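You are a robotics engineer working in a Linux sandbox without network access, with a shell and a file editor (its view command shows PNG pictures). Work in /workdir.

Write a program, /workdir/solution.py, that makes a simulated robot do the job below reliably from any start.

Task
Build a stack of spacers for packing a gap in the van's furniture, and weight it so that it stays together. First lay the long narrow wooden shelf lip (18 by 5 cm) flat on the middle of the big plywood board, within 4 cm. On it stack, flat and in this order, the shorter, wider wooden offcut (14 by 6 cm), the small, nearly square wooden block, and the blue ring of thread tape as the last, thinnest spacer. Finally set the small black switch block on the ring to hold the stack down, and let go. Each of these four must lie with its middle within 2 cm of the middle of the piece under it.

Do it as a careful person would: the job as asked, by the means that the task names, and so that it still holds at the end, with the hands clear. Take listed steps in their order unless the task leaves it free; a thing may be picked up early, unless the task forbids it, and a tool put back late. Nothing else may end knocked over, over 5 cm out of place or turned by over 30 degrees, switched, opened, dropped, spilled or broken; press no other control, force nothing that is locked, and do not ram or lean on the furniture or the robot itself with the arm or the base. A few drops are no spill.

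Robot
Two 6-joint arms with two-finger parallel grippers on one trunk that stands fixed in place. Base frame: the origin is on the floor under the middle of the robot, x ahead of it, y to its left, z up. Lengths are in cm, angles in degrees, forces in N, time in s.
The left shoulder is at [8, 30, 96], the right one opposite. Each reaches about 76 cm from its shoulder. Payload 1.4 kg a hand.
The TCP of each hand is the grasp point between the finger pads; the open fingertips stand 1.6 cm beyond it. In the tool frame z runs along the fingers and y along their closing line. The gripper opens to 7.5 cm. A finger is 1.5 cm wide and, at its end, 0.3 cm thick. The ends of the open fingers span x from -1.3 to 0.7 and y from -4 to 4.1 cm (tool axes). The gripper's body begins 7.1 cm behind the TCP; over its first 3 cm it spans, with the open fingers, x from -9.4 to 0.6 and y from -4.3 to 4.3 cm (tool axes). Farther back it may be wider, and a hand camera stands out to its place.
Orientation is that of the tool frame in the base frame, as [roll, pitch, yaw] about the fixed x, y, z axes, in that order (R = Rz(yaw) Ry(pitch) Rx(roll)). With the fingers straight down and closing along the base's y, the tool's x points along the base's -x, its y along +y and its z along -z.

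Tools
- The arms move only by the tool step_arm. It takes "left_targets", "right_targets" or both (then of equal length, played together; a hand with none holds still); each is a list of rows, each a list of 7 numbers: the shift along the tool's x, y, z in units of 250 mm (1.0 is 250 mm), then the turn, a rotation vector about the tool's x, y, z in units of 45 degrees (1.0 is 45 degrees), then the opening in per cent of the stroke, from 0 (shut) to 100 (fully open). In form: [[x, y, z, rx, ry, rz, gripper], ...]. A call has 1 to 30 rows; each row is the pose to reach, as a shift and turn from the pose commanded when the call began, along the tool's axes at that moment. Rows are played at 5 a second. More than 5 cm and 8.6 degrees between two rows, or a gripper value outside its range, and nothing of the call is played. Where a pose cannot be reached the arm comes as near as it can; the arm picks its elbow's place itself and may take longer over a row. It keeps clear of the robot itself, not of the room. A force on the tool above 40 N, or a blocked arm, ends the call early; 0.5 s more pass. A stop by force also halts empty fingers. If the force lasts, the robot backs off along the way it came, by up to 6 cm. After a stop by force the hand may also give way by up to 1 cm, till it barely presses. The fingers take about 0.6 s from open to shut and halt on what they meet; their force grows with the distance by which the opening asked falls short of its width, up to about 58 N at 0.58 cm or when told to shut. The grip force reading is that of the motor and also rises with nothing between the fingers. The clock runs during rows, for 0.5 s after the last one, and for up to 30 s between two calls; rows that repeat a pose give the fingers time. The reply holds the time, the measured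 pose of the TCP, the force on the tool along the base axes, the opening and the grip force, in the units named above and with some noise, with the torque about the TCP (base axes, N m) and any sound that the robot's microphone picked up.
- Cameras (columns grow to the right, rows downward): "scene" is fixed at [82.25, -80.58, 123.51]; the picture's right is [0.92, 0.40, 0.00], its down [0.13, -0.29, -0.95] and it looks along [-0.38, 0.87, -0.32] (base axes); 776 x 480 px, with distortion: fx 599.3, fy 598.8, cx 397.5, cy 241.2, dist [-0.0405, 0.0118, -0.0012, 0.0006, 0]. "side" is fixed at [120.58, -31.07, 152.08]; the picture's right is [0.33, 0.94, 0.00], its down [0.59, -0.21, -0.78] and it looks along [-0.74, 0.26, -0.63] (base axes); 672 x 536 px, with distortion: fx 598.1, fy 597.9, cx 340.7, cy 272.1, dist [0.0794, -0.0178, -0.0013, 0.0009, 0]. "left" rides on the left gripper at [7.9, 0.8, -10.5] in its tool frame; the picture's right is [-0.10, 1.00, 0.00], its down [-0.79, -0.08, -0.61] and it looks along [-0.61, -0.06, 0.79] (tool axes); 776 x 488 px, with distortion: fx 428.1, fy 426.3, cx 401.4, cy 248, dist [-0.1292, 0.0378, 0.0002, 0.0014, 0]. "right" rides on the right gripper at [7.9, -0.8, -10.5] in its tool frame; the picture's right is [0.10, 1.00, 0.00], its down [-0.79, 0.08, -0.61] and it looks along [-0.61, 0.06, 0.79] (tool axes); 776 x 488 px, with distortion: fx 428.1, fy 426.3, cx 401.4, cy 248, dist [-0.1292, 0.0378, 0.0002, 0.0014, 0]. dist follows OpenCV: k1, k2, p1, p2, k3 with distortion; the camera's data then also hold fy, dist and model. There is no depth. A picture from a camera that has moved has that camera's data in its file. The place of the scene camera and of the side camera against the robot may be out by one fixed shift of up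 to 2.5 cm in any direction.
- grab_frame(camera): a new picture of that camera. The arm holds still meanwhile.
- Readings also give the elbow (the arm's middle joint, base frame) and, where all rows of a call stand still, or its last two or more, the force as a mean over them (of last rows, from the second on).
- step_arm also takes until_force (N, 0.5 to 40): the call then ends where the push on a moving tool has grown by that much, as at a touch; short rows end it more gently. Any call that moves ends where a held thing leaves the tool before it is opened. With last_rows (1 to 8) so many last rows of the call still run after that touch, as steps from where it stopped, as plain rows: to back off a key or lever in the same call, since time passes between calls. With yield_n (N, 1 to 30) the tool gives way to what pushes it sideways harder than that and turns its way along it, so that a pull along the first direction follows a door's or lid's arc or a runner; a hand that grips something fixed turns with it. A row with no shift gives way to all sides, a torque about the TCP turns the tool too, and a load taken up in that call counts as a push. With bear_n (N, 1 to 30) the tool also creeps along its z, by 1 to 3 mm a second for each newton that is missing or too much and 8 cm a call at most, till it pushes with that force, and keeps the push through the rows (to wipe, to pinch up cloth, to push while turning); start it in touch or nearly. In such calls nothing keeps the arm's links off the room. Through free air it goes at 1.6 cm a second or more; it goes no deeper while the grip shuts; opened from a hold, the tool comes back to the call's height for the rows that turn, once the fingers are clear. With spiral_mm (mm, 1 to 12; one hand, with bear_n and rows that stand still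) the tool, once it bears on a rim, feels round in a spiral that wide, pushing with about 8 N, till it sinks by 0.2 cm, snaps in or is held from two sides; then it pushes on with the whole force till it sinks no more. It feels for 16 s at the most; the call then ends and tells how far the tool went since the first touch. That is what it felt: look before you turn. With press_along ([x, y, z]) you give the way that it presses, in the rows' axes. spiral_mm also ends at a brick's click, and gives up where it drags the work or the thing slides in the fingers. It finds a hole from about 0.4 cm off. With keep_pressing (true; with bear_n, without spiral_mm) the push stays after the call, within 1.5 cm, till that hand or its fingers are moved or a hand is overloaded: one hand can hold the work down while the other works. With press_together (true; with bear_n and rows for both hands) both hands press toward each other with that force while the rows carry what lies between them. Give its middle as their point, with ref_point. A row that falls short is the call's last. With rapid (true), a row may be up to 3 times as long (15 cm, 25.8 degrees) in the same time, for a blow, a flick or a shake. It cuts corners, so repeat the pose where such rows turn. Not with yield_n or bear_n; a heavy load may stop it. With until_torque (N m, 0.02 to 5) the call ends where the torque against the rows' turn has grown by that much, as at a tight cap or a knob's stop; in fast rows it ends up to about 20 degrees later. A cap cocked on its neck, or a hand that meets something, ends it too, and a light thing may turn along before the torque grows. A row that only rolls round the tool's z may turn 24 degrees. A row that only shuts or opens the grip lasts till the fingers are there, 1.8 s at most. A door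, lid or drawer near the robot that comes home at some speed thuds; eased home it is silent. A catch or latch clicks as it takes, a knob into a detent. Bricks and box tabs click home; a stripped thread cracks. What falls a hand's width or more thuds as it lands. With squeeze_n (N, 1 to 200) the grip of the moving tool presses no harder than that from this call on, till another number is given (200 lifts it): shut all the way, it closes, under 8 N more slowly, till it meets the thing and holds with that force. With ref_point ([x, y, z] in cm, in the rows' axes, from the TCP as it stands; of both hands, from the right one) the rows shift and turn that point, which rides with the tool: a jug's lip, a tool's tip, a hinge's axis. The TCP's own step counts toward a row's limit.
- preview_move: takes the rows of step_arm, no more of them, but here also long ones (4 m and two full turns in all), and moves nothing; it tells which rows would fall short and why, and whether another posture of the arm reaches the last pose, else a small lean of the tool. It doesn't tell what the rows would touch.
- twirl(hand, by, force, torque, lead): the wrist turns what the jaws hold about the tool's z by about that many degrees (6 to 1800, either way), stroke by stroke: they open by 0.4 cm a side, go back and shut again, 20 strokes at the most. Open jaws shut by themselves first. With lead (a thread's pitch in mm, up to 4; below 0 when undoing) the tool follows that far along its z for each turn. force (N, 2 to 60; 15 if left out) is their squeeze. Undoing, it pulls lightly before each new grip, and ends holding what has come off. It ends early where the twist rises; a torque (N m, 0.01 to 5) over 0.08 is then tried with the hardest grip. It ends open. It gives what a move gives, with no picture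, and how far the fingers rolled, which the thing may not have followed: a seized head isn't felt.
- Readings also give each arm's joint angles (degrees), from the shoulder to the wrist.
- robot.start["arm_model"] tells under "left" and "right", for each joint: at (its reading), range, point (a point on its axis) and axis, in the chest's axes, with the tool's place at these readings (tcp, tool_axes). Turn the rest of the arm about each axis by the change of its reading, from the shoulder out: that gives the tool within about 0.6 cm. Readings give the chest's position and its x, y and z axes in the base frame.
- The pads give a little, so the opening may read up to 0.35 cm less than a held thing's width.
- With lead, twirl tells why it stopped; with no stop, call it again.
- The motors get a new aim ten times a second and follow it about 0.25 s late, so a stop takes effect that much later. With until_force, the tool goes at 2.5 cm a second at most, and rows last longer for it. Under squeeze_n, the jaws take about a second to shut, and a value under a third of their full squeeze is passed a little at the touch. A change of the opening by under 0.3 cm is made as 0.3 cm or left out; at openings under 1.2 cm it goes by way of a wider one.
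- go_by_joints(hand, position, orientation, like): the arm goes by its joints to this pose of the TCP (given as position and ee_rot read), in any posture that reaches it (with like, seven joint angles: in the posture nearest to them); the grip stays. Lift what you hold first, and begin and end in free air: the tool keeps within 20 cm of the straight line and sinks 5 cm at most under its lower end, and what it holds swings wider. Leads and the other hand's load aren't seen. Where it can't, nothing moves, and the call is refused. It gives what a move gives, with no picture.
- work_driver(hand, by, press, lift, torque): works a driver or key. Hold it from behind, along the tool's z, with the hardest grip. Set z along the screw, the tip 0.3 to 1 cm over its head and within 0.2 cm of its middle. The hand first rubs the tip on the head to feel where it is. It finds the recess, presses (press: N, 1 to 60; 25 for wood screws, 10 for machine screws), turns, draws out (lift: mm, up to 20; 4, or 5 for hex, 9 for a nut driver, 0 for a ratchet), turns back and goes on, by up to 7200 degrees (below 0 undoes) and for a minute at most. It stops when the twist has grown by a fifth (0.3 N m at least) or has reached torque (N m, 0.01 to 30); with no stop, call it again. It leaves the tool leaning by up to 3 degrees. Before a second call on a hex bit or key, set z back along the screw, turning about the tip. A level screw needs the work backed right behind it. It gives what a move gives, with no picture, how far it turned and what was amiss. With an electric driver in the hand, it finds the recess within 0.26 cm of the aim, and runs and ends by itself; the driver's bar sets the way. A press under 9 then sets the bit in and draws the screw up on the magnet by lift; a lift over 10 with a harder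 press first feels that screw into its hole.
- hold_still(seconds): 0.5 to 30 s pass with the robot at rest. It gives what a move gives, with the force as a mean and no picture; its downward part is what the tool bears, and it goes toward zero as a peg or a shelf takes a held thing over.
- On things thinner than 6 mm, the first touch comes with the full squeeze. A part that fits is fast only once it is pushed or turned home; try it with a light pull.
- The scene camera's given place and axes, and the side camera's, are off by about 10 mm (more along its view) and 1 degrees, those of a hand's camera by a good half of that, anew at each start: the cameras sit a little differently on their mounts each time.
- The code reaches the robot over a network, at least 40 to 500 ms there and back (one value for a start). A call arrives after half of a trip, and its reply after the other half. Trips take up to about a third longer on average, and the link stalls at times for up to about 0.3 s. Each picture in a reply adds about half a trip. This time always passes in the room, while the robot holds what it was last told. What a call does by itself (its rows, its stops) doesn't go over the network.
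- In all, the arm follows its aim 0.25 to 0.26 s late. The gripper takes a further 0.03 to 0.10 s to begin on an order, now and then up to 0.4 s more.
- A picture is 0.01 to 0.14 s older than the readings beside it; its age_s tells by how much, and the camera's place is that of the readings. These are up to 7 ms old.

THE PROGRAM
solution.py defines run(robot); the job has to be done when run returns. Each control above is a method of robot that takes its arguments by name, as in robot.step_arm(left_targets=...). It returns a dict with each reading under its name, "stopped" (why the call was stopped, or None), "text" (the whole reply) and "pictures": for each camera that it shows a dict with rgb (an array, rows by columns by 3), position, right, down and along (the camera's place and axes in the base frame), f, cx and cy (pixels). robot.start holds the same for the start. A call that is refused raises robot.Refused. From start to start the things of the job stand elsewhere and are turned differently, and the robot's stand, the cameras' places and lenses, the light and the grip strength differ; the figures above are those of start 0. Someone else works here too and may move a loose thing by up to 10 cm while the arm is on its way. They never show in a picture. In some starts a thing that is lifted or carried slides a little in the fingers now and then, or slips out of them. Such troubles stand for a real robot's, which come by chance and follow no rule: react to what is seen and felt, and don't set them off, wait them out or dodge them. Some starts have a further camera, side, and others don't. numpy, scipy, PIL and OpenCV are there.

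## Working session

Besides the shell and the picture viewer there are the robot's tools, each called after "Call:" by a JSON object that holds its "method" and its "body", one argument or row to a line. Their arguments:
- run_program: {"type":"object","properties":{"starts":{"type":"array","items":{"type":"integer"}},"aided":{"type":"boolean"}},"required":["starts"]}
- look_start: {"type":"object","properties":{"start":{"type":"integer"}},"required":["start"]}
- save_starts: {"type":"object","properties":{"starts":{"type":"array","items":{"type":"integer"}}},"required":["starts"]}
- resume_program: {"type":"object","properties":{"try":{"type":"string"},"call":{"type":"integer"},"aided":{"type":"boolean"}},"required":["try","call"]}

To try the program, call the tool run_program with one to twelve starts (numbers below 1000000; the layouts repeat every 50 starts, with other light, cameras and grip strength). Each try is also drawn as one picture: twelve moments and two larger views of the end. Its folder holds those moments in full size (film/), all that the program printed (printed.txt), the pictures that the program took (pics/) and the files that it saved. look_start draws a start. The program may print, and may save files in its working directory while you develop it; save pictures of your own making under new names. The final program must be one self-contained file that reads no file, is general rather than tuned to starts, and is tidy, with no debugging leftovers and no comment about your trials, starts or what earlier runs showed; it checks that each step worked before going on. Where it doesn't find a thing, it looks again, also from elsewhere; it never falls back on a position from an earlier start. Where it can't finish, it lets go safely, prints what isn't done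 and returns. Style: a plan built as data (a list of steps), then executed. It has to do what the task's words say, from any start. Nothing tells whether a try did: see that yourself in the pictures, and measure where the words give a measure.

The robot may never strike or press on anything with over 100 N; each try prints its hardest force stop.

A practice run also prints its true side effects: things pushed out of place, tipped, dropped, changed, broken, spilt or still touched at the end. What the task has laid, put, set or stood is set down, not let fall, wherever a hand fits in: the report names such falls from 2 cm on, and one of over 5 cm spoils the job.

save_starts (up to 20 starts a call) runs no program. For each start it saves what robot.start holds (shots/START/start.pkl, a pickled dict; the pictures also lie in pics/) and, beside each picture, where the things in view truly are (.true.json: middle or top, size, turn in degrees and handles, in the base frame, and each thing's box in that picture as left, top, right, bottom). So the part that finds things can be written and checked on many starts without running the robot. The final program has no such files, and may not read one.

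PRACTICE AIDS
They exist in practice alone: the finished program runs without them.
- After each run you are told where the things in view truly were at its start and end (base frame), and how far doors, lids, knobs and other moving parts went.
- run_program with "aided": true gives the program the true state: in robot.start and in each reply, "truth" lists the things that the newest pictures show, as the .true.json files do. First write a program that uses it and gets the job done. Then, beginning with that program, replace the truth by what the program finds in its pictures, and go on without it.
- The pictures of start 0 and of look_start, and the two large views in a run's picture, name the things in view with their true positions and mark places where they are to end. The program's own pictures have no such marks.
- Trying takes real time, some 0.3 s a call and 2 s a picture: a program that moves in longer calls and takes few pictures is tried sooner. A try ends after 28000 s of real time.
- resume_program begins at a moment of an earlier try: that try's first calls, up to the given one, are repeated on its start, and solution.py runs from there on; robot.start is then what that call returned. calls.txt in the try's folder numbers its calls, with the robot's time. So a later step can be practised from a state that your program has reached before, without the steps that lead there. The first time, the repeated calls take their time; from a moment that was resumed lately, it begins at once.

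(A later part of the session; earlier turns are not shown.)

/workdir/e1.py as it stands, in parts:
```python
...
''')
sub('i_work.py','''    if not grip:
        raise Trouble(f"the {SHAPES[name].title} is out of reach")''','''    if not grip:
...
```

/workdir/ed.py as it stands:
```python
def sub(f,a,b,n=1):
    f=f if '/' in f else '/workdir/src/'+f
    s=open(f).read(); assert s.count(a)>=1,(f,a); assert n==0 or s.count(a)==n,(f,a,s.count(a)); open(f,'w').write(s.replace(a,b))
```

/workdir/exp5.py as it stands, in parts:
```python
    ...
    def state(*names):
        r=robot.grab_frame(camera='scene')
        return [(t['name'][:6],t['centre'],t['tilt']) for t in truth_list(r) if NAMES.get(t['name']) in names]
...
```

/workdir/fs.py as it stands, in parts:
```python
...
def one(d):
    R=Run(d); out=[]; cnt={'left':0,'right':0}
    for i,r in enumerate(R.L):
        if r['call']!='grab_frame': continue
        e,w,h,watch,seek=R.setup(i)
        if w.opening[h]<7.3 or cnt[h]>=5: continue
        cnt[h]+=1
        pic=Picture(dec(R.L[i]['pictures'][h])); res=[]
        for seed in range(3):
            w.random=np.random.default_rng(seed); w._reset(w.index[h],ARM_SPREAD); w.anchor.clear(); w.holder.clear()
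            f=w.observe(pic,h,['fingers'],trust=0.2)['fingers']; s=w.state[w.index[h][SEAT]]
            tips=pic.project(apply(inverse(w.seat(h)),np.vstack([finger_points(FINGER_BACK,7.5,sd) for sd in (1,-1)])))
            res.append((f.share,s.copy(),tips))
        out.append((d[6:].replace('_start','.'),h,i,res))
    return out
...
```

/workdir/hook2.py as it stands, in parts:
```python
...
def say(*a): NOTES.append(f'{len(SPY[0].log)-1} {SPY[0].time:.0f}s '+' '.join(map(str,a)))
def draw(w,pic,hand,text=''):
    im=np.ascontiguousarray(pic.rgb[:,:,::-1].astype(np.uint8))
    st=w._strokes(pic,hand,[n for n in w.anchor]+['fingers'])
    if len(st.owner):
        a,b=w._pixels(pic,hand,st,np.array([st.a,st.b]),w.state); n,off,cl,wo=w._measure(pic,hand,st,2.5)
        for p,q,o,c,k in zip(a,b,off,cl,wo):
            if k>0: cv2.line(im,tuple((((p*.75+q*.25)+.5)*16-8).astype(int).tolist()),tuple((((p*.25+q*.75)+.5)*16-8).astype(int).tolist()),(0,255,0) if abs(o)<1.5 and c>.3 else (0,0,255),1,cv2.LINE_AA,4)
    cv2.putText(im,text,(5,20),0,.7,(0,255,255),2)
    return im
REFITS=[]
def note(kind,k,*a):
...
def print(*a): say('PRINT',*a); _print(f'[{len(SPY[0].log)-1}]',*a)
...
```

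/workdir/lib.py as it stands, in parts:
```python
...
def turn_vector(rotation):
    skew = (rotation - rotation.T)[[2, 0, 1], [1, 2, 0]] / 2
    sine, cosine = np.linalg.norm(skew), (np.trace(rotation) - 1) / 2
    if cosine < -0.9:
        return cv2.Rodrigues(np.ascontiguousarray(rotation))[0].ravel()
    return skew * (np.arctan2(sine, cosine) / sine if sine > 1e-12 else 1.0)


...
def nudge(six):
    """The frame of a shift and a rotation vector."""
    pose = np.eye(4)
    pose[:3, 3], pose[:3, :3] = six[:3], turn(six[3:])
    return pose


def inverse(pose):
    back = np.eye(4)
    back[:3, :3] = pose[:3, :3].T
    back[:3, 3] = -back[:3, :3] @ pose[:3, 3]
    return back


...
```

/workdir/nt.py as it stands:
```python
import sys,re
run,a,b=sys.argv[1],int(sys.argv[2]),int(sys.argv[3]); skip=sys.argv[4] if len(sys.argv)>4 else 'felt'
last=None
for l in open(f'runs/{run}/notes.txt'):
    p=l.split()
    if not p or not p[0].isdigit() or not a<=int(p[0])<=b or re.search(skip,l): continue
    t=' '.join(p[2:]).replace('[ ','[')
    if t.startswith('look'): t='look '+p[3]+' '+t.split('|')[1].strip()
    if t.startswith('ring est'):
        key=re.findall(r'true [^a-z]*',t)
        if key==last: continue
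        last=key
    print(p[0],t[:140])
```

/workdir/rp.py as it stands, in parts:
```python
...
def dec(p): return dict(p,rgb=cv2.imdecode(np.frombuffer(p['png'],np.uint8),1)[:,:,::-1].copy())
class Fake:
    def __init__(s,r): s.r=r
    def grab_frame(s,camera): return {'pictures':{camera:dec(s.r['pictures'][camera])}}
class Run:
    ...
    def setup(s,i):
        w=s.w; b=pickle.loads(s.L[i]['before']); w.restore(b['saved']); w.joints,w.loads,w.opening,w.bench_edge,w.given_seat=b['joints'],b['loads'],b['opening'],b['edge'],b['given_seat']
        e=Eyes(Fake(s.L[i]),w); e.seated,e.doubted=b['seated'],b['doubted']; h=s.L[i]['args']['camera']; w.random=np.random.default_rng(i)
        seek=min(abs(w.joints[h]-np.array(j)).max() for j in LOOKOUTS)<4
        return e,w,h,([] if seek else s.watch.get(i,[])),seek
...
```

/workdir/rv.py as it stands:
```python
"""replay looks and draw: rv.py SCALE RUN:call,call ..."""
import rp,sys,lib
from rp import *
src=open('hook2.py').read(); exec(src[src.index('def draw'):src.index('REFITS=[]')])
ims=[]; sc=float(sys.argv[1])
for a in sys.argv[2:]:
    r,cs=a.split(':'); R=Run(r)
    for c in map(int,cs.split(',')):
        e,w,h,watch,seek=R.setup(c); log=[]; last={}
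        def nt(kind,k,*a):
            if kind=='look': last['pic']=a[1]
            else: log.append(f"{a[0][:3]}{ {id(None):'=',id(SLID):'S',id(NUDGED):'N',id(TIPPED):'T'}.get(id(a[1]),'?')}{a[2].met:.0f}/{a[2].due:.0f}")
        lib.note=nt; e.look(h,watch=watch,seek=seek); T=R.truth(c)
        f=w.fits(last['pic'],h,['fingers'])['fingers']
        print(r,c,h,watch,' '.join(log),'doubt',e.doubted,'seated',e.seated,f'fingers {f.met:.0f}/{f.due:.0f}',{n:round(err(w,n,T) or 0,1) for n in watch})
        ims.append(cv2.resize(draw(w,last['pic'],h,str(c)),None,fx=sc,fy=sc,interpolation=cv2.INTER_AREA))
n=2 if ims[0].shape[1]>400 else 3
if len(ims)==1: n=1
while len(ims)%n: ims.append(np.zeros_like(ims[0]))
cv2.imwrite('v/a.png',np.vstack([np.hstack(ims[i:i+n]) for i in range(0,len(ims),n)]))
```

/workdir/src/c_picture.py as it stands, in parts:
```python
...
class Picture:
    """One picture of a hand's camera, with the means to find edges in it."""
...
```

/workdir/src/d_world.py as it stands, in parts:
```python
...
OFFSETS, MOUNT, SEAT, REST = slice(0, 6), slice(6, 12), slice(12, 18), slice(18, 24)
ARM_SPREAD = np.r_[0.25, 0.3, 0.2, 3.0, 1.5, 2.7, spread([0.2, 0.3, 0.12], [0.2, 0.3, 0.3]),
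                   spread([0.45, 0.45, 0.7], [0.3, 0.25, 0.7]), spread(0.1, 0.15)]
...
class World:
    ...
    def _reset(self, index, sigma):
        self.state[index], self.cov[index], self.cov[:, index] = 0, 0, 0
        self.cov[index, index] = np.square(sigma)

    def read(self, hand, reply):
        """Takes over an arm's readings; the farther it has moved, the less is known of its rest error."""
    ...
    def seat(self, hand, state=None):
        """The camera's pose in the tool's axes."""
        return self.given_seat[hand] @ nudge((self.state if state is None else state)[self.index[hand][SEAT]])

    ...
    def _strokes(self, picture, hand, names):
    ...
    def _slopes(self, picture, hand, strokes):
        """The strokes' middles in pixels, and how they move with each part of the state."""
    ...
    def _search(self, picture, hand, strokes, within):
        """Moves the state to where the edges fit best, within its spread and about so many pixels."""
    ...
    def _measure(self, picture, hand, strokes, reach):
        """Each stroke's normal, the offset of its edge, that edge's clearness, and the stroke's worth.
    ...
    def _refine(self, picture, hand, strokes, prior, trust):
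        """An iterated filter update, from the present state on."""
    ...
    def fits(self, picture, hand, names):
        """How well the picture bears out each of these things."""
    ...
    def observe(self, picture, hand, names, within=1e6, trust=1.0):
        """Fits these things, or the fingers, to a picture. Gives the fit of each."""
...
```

```bash
cd /workdir && cat > fv.py <<'E'
import rp,sys,lib,glob
from rp import *
src=open('hook2.py').read(); exec(src[src.index('def draw'):src.index('REFITS=[]')])
ims=[]
for a in sys.argv[1:]:
    r,i=a.split(':'); i=int(i); R=Run(r); e,w,h,watch,seek=R.setup(i)
    pic=Picture(dec(R.L[i]['pictures'][h])); w._reset(w.index[h],ARM_SPREAD); w.anchor.clear(); w.holder.clear()
    f=w.observe(pic,h,['fingers'],trust=0.2)['fingers']
    st=w._strokes(pic,h,['fingers']); n,off,cl,wo=w._measure(pic,h,st,5)
    print(a,h,f.share,w.opening[h],pic.focal,pic.middle,'\n',off.round(1),'\n',cl.round(1))
    pic.rgb=255*(pic.rgb/255)**0.6
    ims.append(cv2.resize(draw(w,pic,h,'')[170:390,140:700],None,fx=1.7,fy=1.7,interpolation=cv2.INTER_CUBIC))
cv2.imwrite('v/a.png',np.vstack(ims))
E
OMP_NUM_THREADS=1 python3 fv.py 021_start6:19 021_start15:15 022_start23:9
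```

```text
021_start6:19 left 0.6171139609014533 7.49 [428.1 426.3] [401.4 248. ] 
 [-5.8 -1.1 -2.9 -2.7 -5.1 -5.3  1.5 -0.9  0.7 -0.3 -1.7 -2.  -2.1 -2.4 -1.8 -1.5  2.8  2.5  2.3  2.2  2.   0.9 -0.1  0.2  0.2  0.4 -0.   0.1  0.  -0.1 -0.2 -0.3 -0.7 -0.6 -0.5 -0.4 -0.1] 
 [1.  0.8 1.  1.  1.  1.  0.8 0.7 0.9 0.6 1.  0.9 0.9 0.7 0.6 0.7 1.  1.  1.  1.  1.  1.  1.  1.  1.  0.9 0.9 1.  1.  1.  1.  1.  0.8 0.8 0.8 0.8 0.4]
021_start15:15 right 0.5514328179505646 7.5 [428.1 426.3] [401.4 248. ] 
 [-2.1 -1.2  5.4 -2.4  0.3 -0.1 -0.4  0.2 -0.2  0.4 -0.9  1.2 -5.5  0.8  1.4 -1.5 -4.1 -3.9 -3.6 -3.4 -3.2 -3.8  3.2  3.2  2.9  2.8  1.9 -0.4 -4.1 -4.  -3.6 -3.4 -3.2 -0.2 -0.2 -0.4 -0.4 -0.4] 
 [1.  1.  0.9 0.8 1.  1.  1.  1.  1.  1.  0.6 0.6 0.6 0.8 0.4 0.5 1.  1.  1.  1.  1.  1.  1.  1.  1.  1.  1.  1.  1.  1.  1.  1.  0.9 1.  1.  1.  1.  1. ]
022_start23:9 left 0.7665491136074045 7.5 [428.1 426.3] [401.4 248. ] 
 [-5.1 -5.  -1.  -1.4 -4.4 -4.7 -4.7  0.6 -3.9 -0.5 -0.2 -0.7 -1.1 -0.4 -0.6  2.8  2.3  2.2  1.9  1.3 -0.3 -0.2  0.2  0.3  0.2  0.3  0.1 -0.1 -0.3 -0.5 -0.2 -0.1 -0.   0.1  0.4] 
 [1.  1.  1.  1.  1.  1.  1.  0.9 1.  0.5 1.  0.9 0.8 0.7 0.5 1.  1.  1.  1.  1.  1.  1.  0.9 1.  0.9 1.  1.  1.  1.  1.  0.9 0.8 0.8 0.7 0.5]
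```

View /workdir/v/a.png

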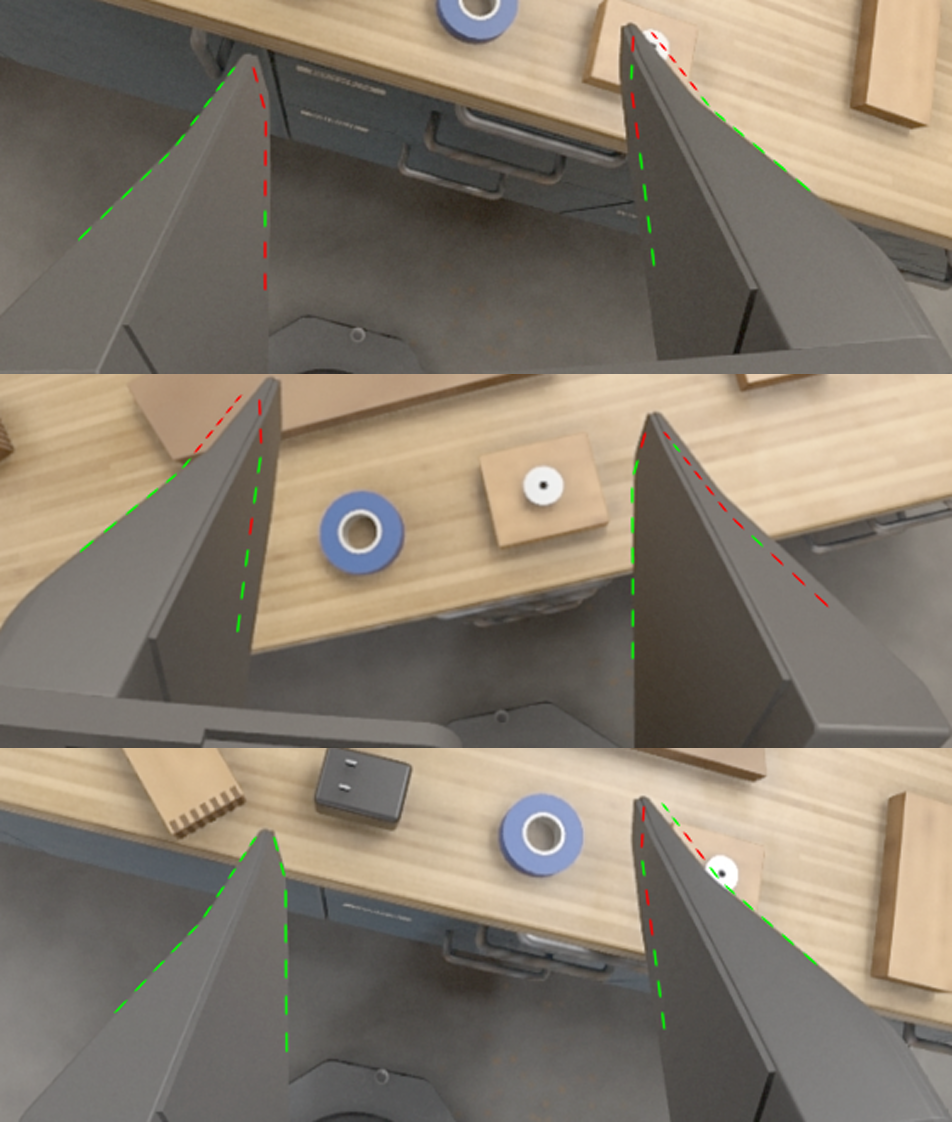

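```bash
cd /workdir && cat > fv2.py <<'E'
import rp,sys,lib,glob
from rp import *
for a in sys.argv[1:]:
    r,i=a.split(':'); i=int(i); R=Run(r); e,w,h,watch,seek=R.setup(i)
    pic=Picture(dec(R.L[i]['pictures'][h])); f0=pic.focal.copy()
    def fit(op=7.5,fs=1,sp=ARM_SPREAD):
        w._reset(w.index[h],sp); w.anchor.clear(); w.holder.clear(); w.opening[h]=op; pic.focal=f0*fs
        f=w.observe(pic,h,['fingers'],trust=0.2)['fingers']; s=w.state[w.index[h][SEAT]]
        return f.share,np.r_[s[:3],np.degrees(s[3:])]
    print(a,h,'given',w.given_seat[h][:3,3])
    print('  open',[f'{op}:{fit(op=op)[0]:.2f}' for op in (6.9,7.1,7.2,7.3,7.4,7.5,7.7)])
    print('  focal',[f'{fs}:{fit(fs=fs)[0]:.2f}' for fs in (.94,.97,1.03)])
    for k in (3,8):
        sp=ARM_SPREAD.copy(); sp[15:18]*=k; print('  wide',k,*fit(sp=sp))
E
OMP_NUM_THREADS=1 python3 fv2.py 021_start6:19 021_start15:15 022_start23:9 022_start24:9 021_start11:9
```

```text
021_start6:19 left given [  7.89   0.71 -10.5 ]
  open ['6.9:0.91', '7.1:0.90', '7.2:0.90', '7.3:0.86', '7.4:0.74', '7.5:0.61', '7.7:0.63']
  focal ['0.94:0.98', '0.97:0.75', '1.03:0.59']
  wide 3 0.7836733127268534 [ 0.11  0.3  -0.43 -0.22  0.04 -0.41]
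  wide 8 0.9872008121898029 [ 0.08  0.28 -0.82 -1.01  0.47  0.26]
021_start15:15 right given [  7.94  -0.85 -10.55]
  open ['6.9:0.84', '7.1:0.79', '7.2:0.74', '7.3:0.56', '7.4:0.49', '7.5:0.55', '7.7:0.63']
  focal ['0.94:0.72', '0.97:0.60', '1.03:0.65']
  wide 3 0.49374130462279986 [-0.15  0.46 -0.05 -0.38 -0.04  1.14]
  wide 8 0.6919225622848049 [-0.13  0.32 -0.5  -1.84 -0.45  0.77]
022_start23:9 left given [  7.89   0.77 -10.52]
  open ['6.9:0.85', '7.1:0.86', '7.2:0.86', '7.3:0.85', '7.4:0.85', '7.5:0.75', '7.7:0.68']
  focal ['0.94:0.86', '0.97:0.87', '1.03:0.63']
  wide 3 0.7083398109148169 [-0.15 -0.07 -0.78  0.13 -0.09  0.65]
  wide 8 0.7251417730099384 [-0.04 -0.05 -0.51  0.71 -0.17  1.68]
022_start24:9 left given [  7.99   0.84 -10.5 ]
  open ['6.9:0.82', '7.1:0.77', '7.2:0.78', '7.3:0.73', '7.4:0.71', '7.5:0.69', '7.7:0.75']
  focal ['0.94:0.92', '0.97:0.70', '1.03:0.70']
  wide 3 0.9974211803262547 [ 0.13  0.74  0.16 -0.6   0.16  0.53]
  wide 8 0.8402708129957803 [ 0.09  0.44  0.1  -2.04  0.3  -0.05]
021_start11:9 left given [  7.93   0.81 -10.53]
  open ['6.9:0.47', '7.1:0.80', '7.2:0.88', '7.3:0.97', '7.4:1.00', '7.5:1.00', '7.7:0.99']
  focal ['0.94:0.75', '0.97:0.97', '1.03:0.99']
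  wide 3 1.0 [ 0.04  0.22  0.38 -0.2   0.11  0.1 ]
  wide 8 0.9904872497116742 [-0.    0.14  0.35 -0.74  0.34  0.23]
```

```bash
cd /workdir && cat > fv3.py <<'E'
import rp,sys,lib,glob
from rp import *
for a in sys.argv[1:]:
    r,i=a.split(':'); i=int(i); R=Run(r); e,w,h,watch,seek=R.setup(i)
    pic=Picture(dec(R.L[i]['pictures'][h])); g0=w.given_seat[h].copy(); res=[]; rng=np.random.default_rng(0)
    for t in range(25):
        w._reset(w.index[h],ARM_SPREAD); w.anchor.clear(); w.holder.clear()
        w.given_seat[h]=g0@nudge(rng.standard_normal(6)*ARM_SPREAD[SEAT]*(t>0))
        f=w.observe(pic,h,['fingers'],trust=0.2)['fingers']; s=inverse(g0)@w.seat(h)
        res.append((round(f.share,2),np.r_[s[:3,3],np.degrees(turn_vector(s[:3,:3]))]))
    print(a,'first',*res[0]); res.sort(key=lambda r:-r[0])
    for x in res[:3]: print('   ',*x)
    print('   ',[x[0] for x in res[3:]])
E
OMP_NUM_THREADS=1 python3 fv3.py 021_start6:19 021_start15:15 022_start23:9 022_start24:9
```

```text
021_start6:19 first 0.62 [ 0.12  0.26 -0.15 -0.02  0.01 -0.05]
    0.99 [ 0.22  0.42 -0.77 -0.34 -0.05  0.55]
    0.99 [ 0.18  0.48 -0.85 -0.2   0.09  0.62]
    0.99 [ 0.17  0.4  -0.83 -0.47  0.13  0.63]
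    [0.99, 0.96, 0.93, 0.92, 0.9, 0.81, 0.79, 0.79, 0.79, 0.78, 0.76, 0.76, 0.75, 0.66, 0.64, 0.62, 0.62, 0.61, 0.61, 0.57, 0.56, 0.51]
021_start15:15 first 0.55 [-0.07  0.43  0.14 -0.03 -0.01 -0.07]
    1.0 [-0.25  0.8  -0.64 -0.19 -0.12 -0.75]
    0.79 [-0.19  0.67 -0.02  0.3   0.33  0.85]
    0.73 [-0.09  0.46  0.29 -0.1   0.31  1.37]
    [0.71, 0.71, 0.71, 0.71, 0.7, 0.7, 0.64, 0.63, 0.62, 0.61, 0.59, 0.58, 0.58, 0.57, 0.57, 0.55, 0.54, 0.52, 0.5, 0.48, 0.44, 0.42]
022_start23:9 first 0.77 [-0.24 -0.15 -0.56  0.01 -0.02 -0.  ]
    0.98 [-0.17 -0.01 -1.07 -0.15  0.07  0.74]
    0.97 [-0.18 -0.1  -1.05 -0.43  0.11  0.73]
    0.97 [-0.23  0.05 -0.98  0.36  0.32  0.82]
    [0.97, 0.87, 0.82, 0.81, 0.81, 0.8, 0.79, 0.77, 0.77, 0.76, 0.73, 0.73, 0.69, 0.69, 0.69, 0.66, 0.66, 0.64, 0.63, 0.6, 0.57, 0.54]
022_start24:9 first 0.69 [ 0.15  0.74  0.15 -0.06  0.01 -0.1 ]
    1.0 [ 0.18  0.82  0.14 -0.38 -0.04  0.55]
    1.0 [ 0.18  0.74  0.15 -0.68 -0.02  0.61]
    1.0 [ 0.14  0.85  0.09 -0.24  0.09  0.68]
    [1.0, 0.97, 0.93, 0.92, 0.92, 0.92, 0.83, 0.79, 0.77, 0.76, 0.73, 0.71, 0.7, 0.69, 0.68, 0.68, 0.68, 0.57, 0.57, 0.56, 0.54, 0.46]
```

```bash
cd /workdir && cat > fv4.py <<'E'
import rp,sys,lib,glob
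from rp import *
lib.DEBUG=True
r,i=sys.argv[1].split(':'); i=int(i); R=Run(r); e,w,h,watch,seek=R.setup(i)
pic=Picture(dec(R.L[i]['pictures'][h])); w._reset(w.index[h],ARM_SPREAD); w.anchor.clear(); w.holder.clear()
ix=w.index[h][SEAT]; P=lambda:np.r_[w.state[ix][:3],np.degrees(w.state[ix][3:])]
def show(t):
    st=w._strokes(pic,h,['fingers']); n,off,cl,wo=w._measure(pic,h,st,5); print(t,P(),w.fits(pic,h,['fingers'])['fingers'].share,'\n',off.round(0))
prior=w.state.copy(); w._search(pic,h,w._strokes(pic,h,['fingers']),1e6); show('search')
w._refine(pic,h,w._strokes(pic,h,['fingers']),prior,0.2); show('refine')
w.state[ix]=np.r_[0.18,0.82,0.14,np.radians([-0.38,-0.04,0.55])]; show('best')
w.state[ix]=np.r_[0.18,0.82,0.14,np.radians([-0.38,-0.04,0])]; show('noroll')
E
OMP_NUM_THREADS=1 python3 fv4.py 022_start24:9
```

```text
      search {np.str_('fingers')} [15.6 15.2  8.7  1.8] [-2.  -0.   0.3 -0.1] 21.3 37
search [ 0.12  0.88  0.09 -0.08  0.01  0.1 ] 0.9234406105147479 
 [-1. -1.  1.  1. -1. -1. -1. -1. -1. -1.  1.  2.  1.  1.  1.  1.  0.  0.  0. -1.  0. -0. -2. -1. -1. -1. -1. -2. -0.  0. -0. -0. -0.  0.  0.  1.  1.  1.]
refine [ 0.15  0.74  0.15 -0.06  0.01 -0.1 ] 0.6905380779325746 
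 [-1. -1. -1. -1. -0. -0. -0. -0.  0.  1.  0. -0. -0. -0. -0. -0. -2. -2. -2. -2. -2. -3. -3. -2. -2. -2. -2. -1. -3. -3. -3. -3. -3. -1. -1. -1. -0. -0.]
best [ 0.18  0.82  0.14 -0.38 -0.04  0.55] 0.997809629449625 
 [ 0. -0. -1. -1.  0. -0. -0. -1. -0. -0. -0.  0. -0. -0.  0.  0.  0.  0. -0. -1.  0. -0. -1. -0. -0.  0.  0. -3. -0. -0. -0. -0. -0.  1.  1.  1.  1.  1.]
noroll [ 0.18  0.82  0.14 -0.38 -0.04  0.  ] 0.8898733917260757 
 [-0. -0. -0. -0. -0. -0. -0. -0.  0.  0.  0.  0. -1. -1. -0. -0.  0. -0. -0. -1. -0. -1. -0. -0.  0.  1.  1. -2. -1. -1. -1. -1. -1.  1.  1.  2.  2.  2.]
```

```bash
cd /workdir && cat >> fv4.py <<'E'
w.state[ix]=np.r_[0.18,0.82,0.14,np.radians([-0.38,-0.04,0.55])]; w._reset(w.index[h],ARM_SPREAD); prior=w.state.copy(); w.state[ix]=np.r_[0.12,0.88,0.09,np.radians([-0.08,0.01,0.1])]
self=w; strokes=w._strokes(pic,h,['fingers'])
for count, reach in enumerate((5, 4, 3, 2.5, 2, 2)):
    if count % 2 == 0: slopes = self._slopes(pic, h, strokes)[1]
    normals, offsets, clear, worth = self._measure(pic, h, strokes, reach)
    rows = np.einsum("ij,ijk->ik", normals, slopes)
    wanted, left = offsets + rows @ (self.state - prior), offsets
    for _ in range(3):
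        weights = .2 * worth * clear / (1 + (left / (0.3 * reach)) ** 2) ** 2
        information = rows.T @ (rows * weights[:, None])
        gain = self.cov @ np.linalg.inv(np.eye(len(prior)) + information @ self.cov)
        self.state = prior + gain @ rows.T @ (weights * wanted)
        left = wanted - rows @ (self.state - prior)
    print(count,P(),weights.sum().round(2),offsets[::3].round(1),left[::3].round(1))
print(worth.round(1)); print(rows[::6][:,ix]*ARM_SPREAD[SEAT])
E
OMP_NUM_THREADS=1 python3 fv4.py 022_start24:9 | tail -14
```

```text
0 [ 0.15  0.86  0.13 -0.09  0.04  0.3 ] 4.57 [-0.8  0.8 -1.  -0.4  0.8  1.  -0.  -0.2 -1.1 -1.9 -0.1  0.1  0.8] [-0.1 -0.4 -0.5 -0.1 -0.2  0.2 -0.4 -0.6 -0.6 -1.5 -0.4  0.3  0.8]
1 [ 0.15  0.86  0.13 -0.08  0.04  0.29] 4.21 [-0.2 -0.4 -0.5 -0.  -0.2  0.1 -0.4 -0.5 -0.6 -2.9 -0.4  0.3  0.9] [-0.2 -0.3 -0.5 -0.  -0.1  0.1 -0.4 -0.6 -0.6 -3.  -0.4  0.3  0.9]
2 [ 0.15  0.86  0.13 -0.08  0.03  0.24] 3.59 [-0.2 -0.3 -0.5 -0.  -0.2  0.1 -0.4 -0.6 -0.6 -2.9 -0.4  0.3  0.9] [-0.3 -0.3 -0.6  0.  -0.1  0.1 -0.4 -0.6 -0.6 -2.9 -0.5  0.4  0.9]
3 [ 0.15  0.85  0.14 -0.08  0.03  0.18] 3.01 [-0.2 -0.3 -0.6 -0.  -0.1  0.1 -0.4 -0.6 -0.6 -2.9 -0.5  0.4  0.9] [-0.4 -0.3 -0.6  0.  -0.1  0.1 -0.5 -0.7 -0.7 -3.  -0.6  0.3  0.9]
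4 [ 0.15  0.8   0.15 -0.07  0.01 -0.  ] 2.25 [-0.4 -0.3 -0.6 -0.  -0.1  0.1 -0.5 -0.7 -0.7  0.2 -0.6  0.3  0.9] [-0.7 -0.4 -0.5  0.2 -0.2 -0.1 -1.2 -1.5 -1.3 -0.4 -1.7 -0.4  0.3]
5 [ 0.15  0.74  0.15 -0.06  0.01 -0.1 ] 2.04 [-0.8 -0.4 -0.6  0.2 -0.2  0.  -1.3 -1.6 -1.3 -0.4 -1.7 -0.4  0.3] [-0.9 -0.6 -0.3  0.5 -0.2 -0.1 -2.2 -2.4 -1.9 -1.  -2.8 -1.2 -0.4]
[0.9 0.8 0.9 0.8 0.9 0.9 0.9 0.9 1.  1.  0.9 0.9 0.9 0.9 0.9 1.  0.4 0.4 0.4 0.5 0.5 0.6 0.4 0.5 0.5 0.5 0.6 0.6 0.7 0.7 0.8 0.8 0.9 0.7 0.8 0.8 0.9 0.9]
[[-9.73 -0.48  3.73  0.01 -1.38 -0.64]
 [-9.67  1.28  3.99 -0.21 -1.39  0.13]
 [ 9.71  0.15  3.97 -0.    1.44 -0.17]
 [ 7.33 -6.17 -4.95  0.96  1.   -0.28]
 [-7.26 -6.21 -4.73  0.97 -1.04  0.51]
 [ 5.66 -7.7  -4.22  0.88  0.64 -0.84]
 [-6.04 -7.28 -4.    0.82 -0.7   1.09]]
```

```bash
cd /workdir && sed -i 's/trust=0.2)/trust=float(os.environ["TR"]))/; s/for seed in range(3)/for seed in range(2)/' fs.py && cat >> fs.py <<'E'
    S=np.array([r[0] for x in O for r in x[3]]); print('PASS',(S>0.9).mean().round(2),(S>0.85).mean().round(2),'never',sum(not any(r[0]>0.9 for x in O if x[:2]==k for r in x[3]) for k in keys))
E
TR=1 OMP_NUM_THREADS=1 python3 fs.py | grep -E "x |PASS| [5-8][0-9] " | cut -c1-120;  TR=3 OMP_NUM_THREADS=1 python3 fs.py | grep -E "x |PASS" | cut -c1-120
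```

```text
21.12 l 83 83 | 80 80 | 84 84 | 78 78 | 88 88 [ 1.4  0.3 -1.9 -0.1  0.3  0.5]
21.13 l 86 85 | 95 95 | 93 93 | 96 96 | 88 88 [ 1.5 -1.1  0.8  0.2  0.5  0.8]
21.13 r 85 85 | 82 82 | 83 83 | 86 86 | 77 76 [-0.3 -1.6 -1.5  0.3 -0.1 -0.4]
21.14 r 100 100 | 97 97 | 94 94 | 98 98 | 84 83 [-0.4 -0.1 -0.7  0.1 -0.3 -0.9]
21.15 r 100 100 | 100 100 | 99 99 | 93 93 | 87 87 [-0.6  1.8 -1.  -0.3 -0.3 -0.6]
21.16 r 100 100 | 100 100 | 99 99 | 97 97 | 87 87 [ 2.   0.7  0.2 -0.1  0.2 -0.4]
22.17 l 99 99 | 91 91 | 94 94 | 89 89 | 98 98 [ 1.2  0.6 -0.5 -0.1  0.5  0.6]
22.19 l 100 100 | 90 90 | 97 96 | 98 98 | 84 84 [-0.8 -0.1 -1.6  0.1  0.1  0.4]
22.22 l 100 100 | 97 97 | 100 100 | 99 99 | 86 86 [ 0.3  0.1 -0.9 -0.   0.3  0.6]
22.23 l 100 100 | 97 97 | 97 97 | 97 99 | 85 80 [-0.4 -0.  -1.5  0.1  0.2  0.8]
22.23 r 100 100 | 84 84 | 100 100 | 100 100 | 94 94 [-0.1 -1.   0.8  0.3 -0.2 -0.7]
22.25 l 100 100 | 100 100 | 97 97 | 100 100 | 89 89 [-0.7 -0.5 -0.7  0.3  0.1  0.6]
22.26 r 100 100 | 92 87 | 99 99 | 93 93 | 95 95 [-1.6  0.8 -2.2 -0.1 -0.5 -0.6]
PASS 0.88 0.93 never 2
PASS 0.92 0.98 never 0
```

```bash
cd /workdir && python3 - <<'E'
from ed import sub
sub('i_work.py','trust=0.2','trust=3')
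E
./mk.sh && OMP_NUM_THREADS=1 python3 rv.py 0.7 022_start23:43 022_start24:19 022_start21:9 022_start26:128 && python3 nt.py 022_start20 60 75 XX | cut -c1-150
```

```text
022_start23 43 right ['lip'] boa=8/19 boaN17/19 lip=19/34 lipN22/33 doubt {'lip'} seated {'right'} fingers 31/31 {'lip': 0.1}
022_start24 19 left ['lip'] lip=32/32 doubt set() seated {'right', 'left'} fingers 28/28 {'lip': 0.1}
022_start21 9 left []  doubt set() seated {'right', 'left'} fingers 31/31 {}
022_start26 128 left ['offcut'] blo=31/33 off=59/80 offN37/60 boa=9/17 boaN7/15 doubt set() seated set() fingers 16/18 {'offcut': 0.1}
60 look l lip=37/38
60 lineup 0 [0.12 0. -0.04] 0.2
62 gripped lip 4.95 of 4.97
65 look l lip=25/25
69 look l lip=25/25 blo=9/27 N15/28 boa=10/37 N15/43 off=3/14 N4/14 rin=13/34 N14/33 swi=2/7 N3/14 DOUBT ['board']
69 PRINT Trouble: the plywood board is no longer where it was
74 look r boa=25/26
```

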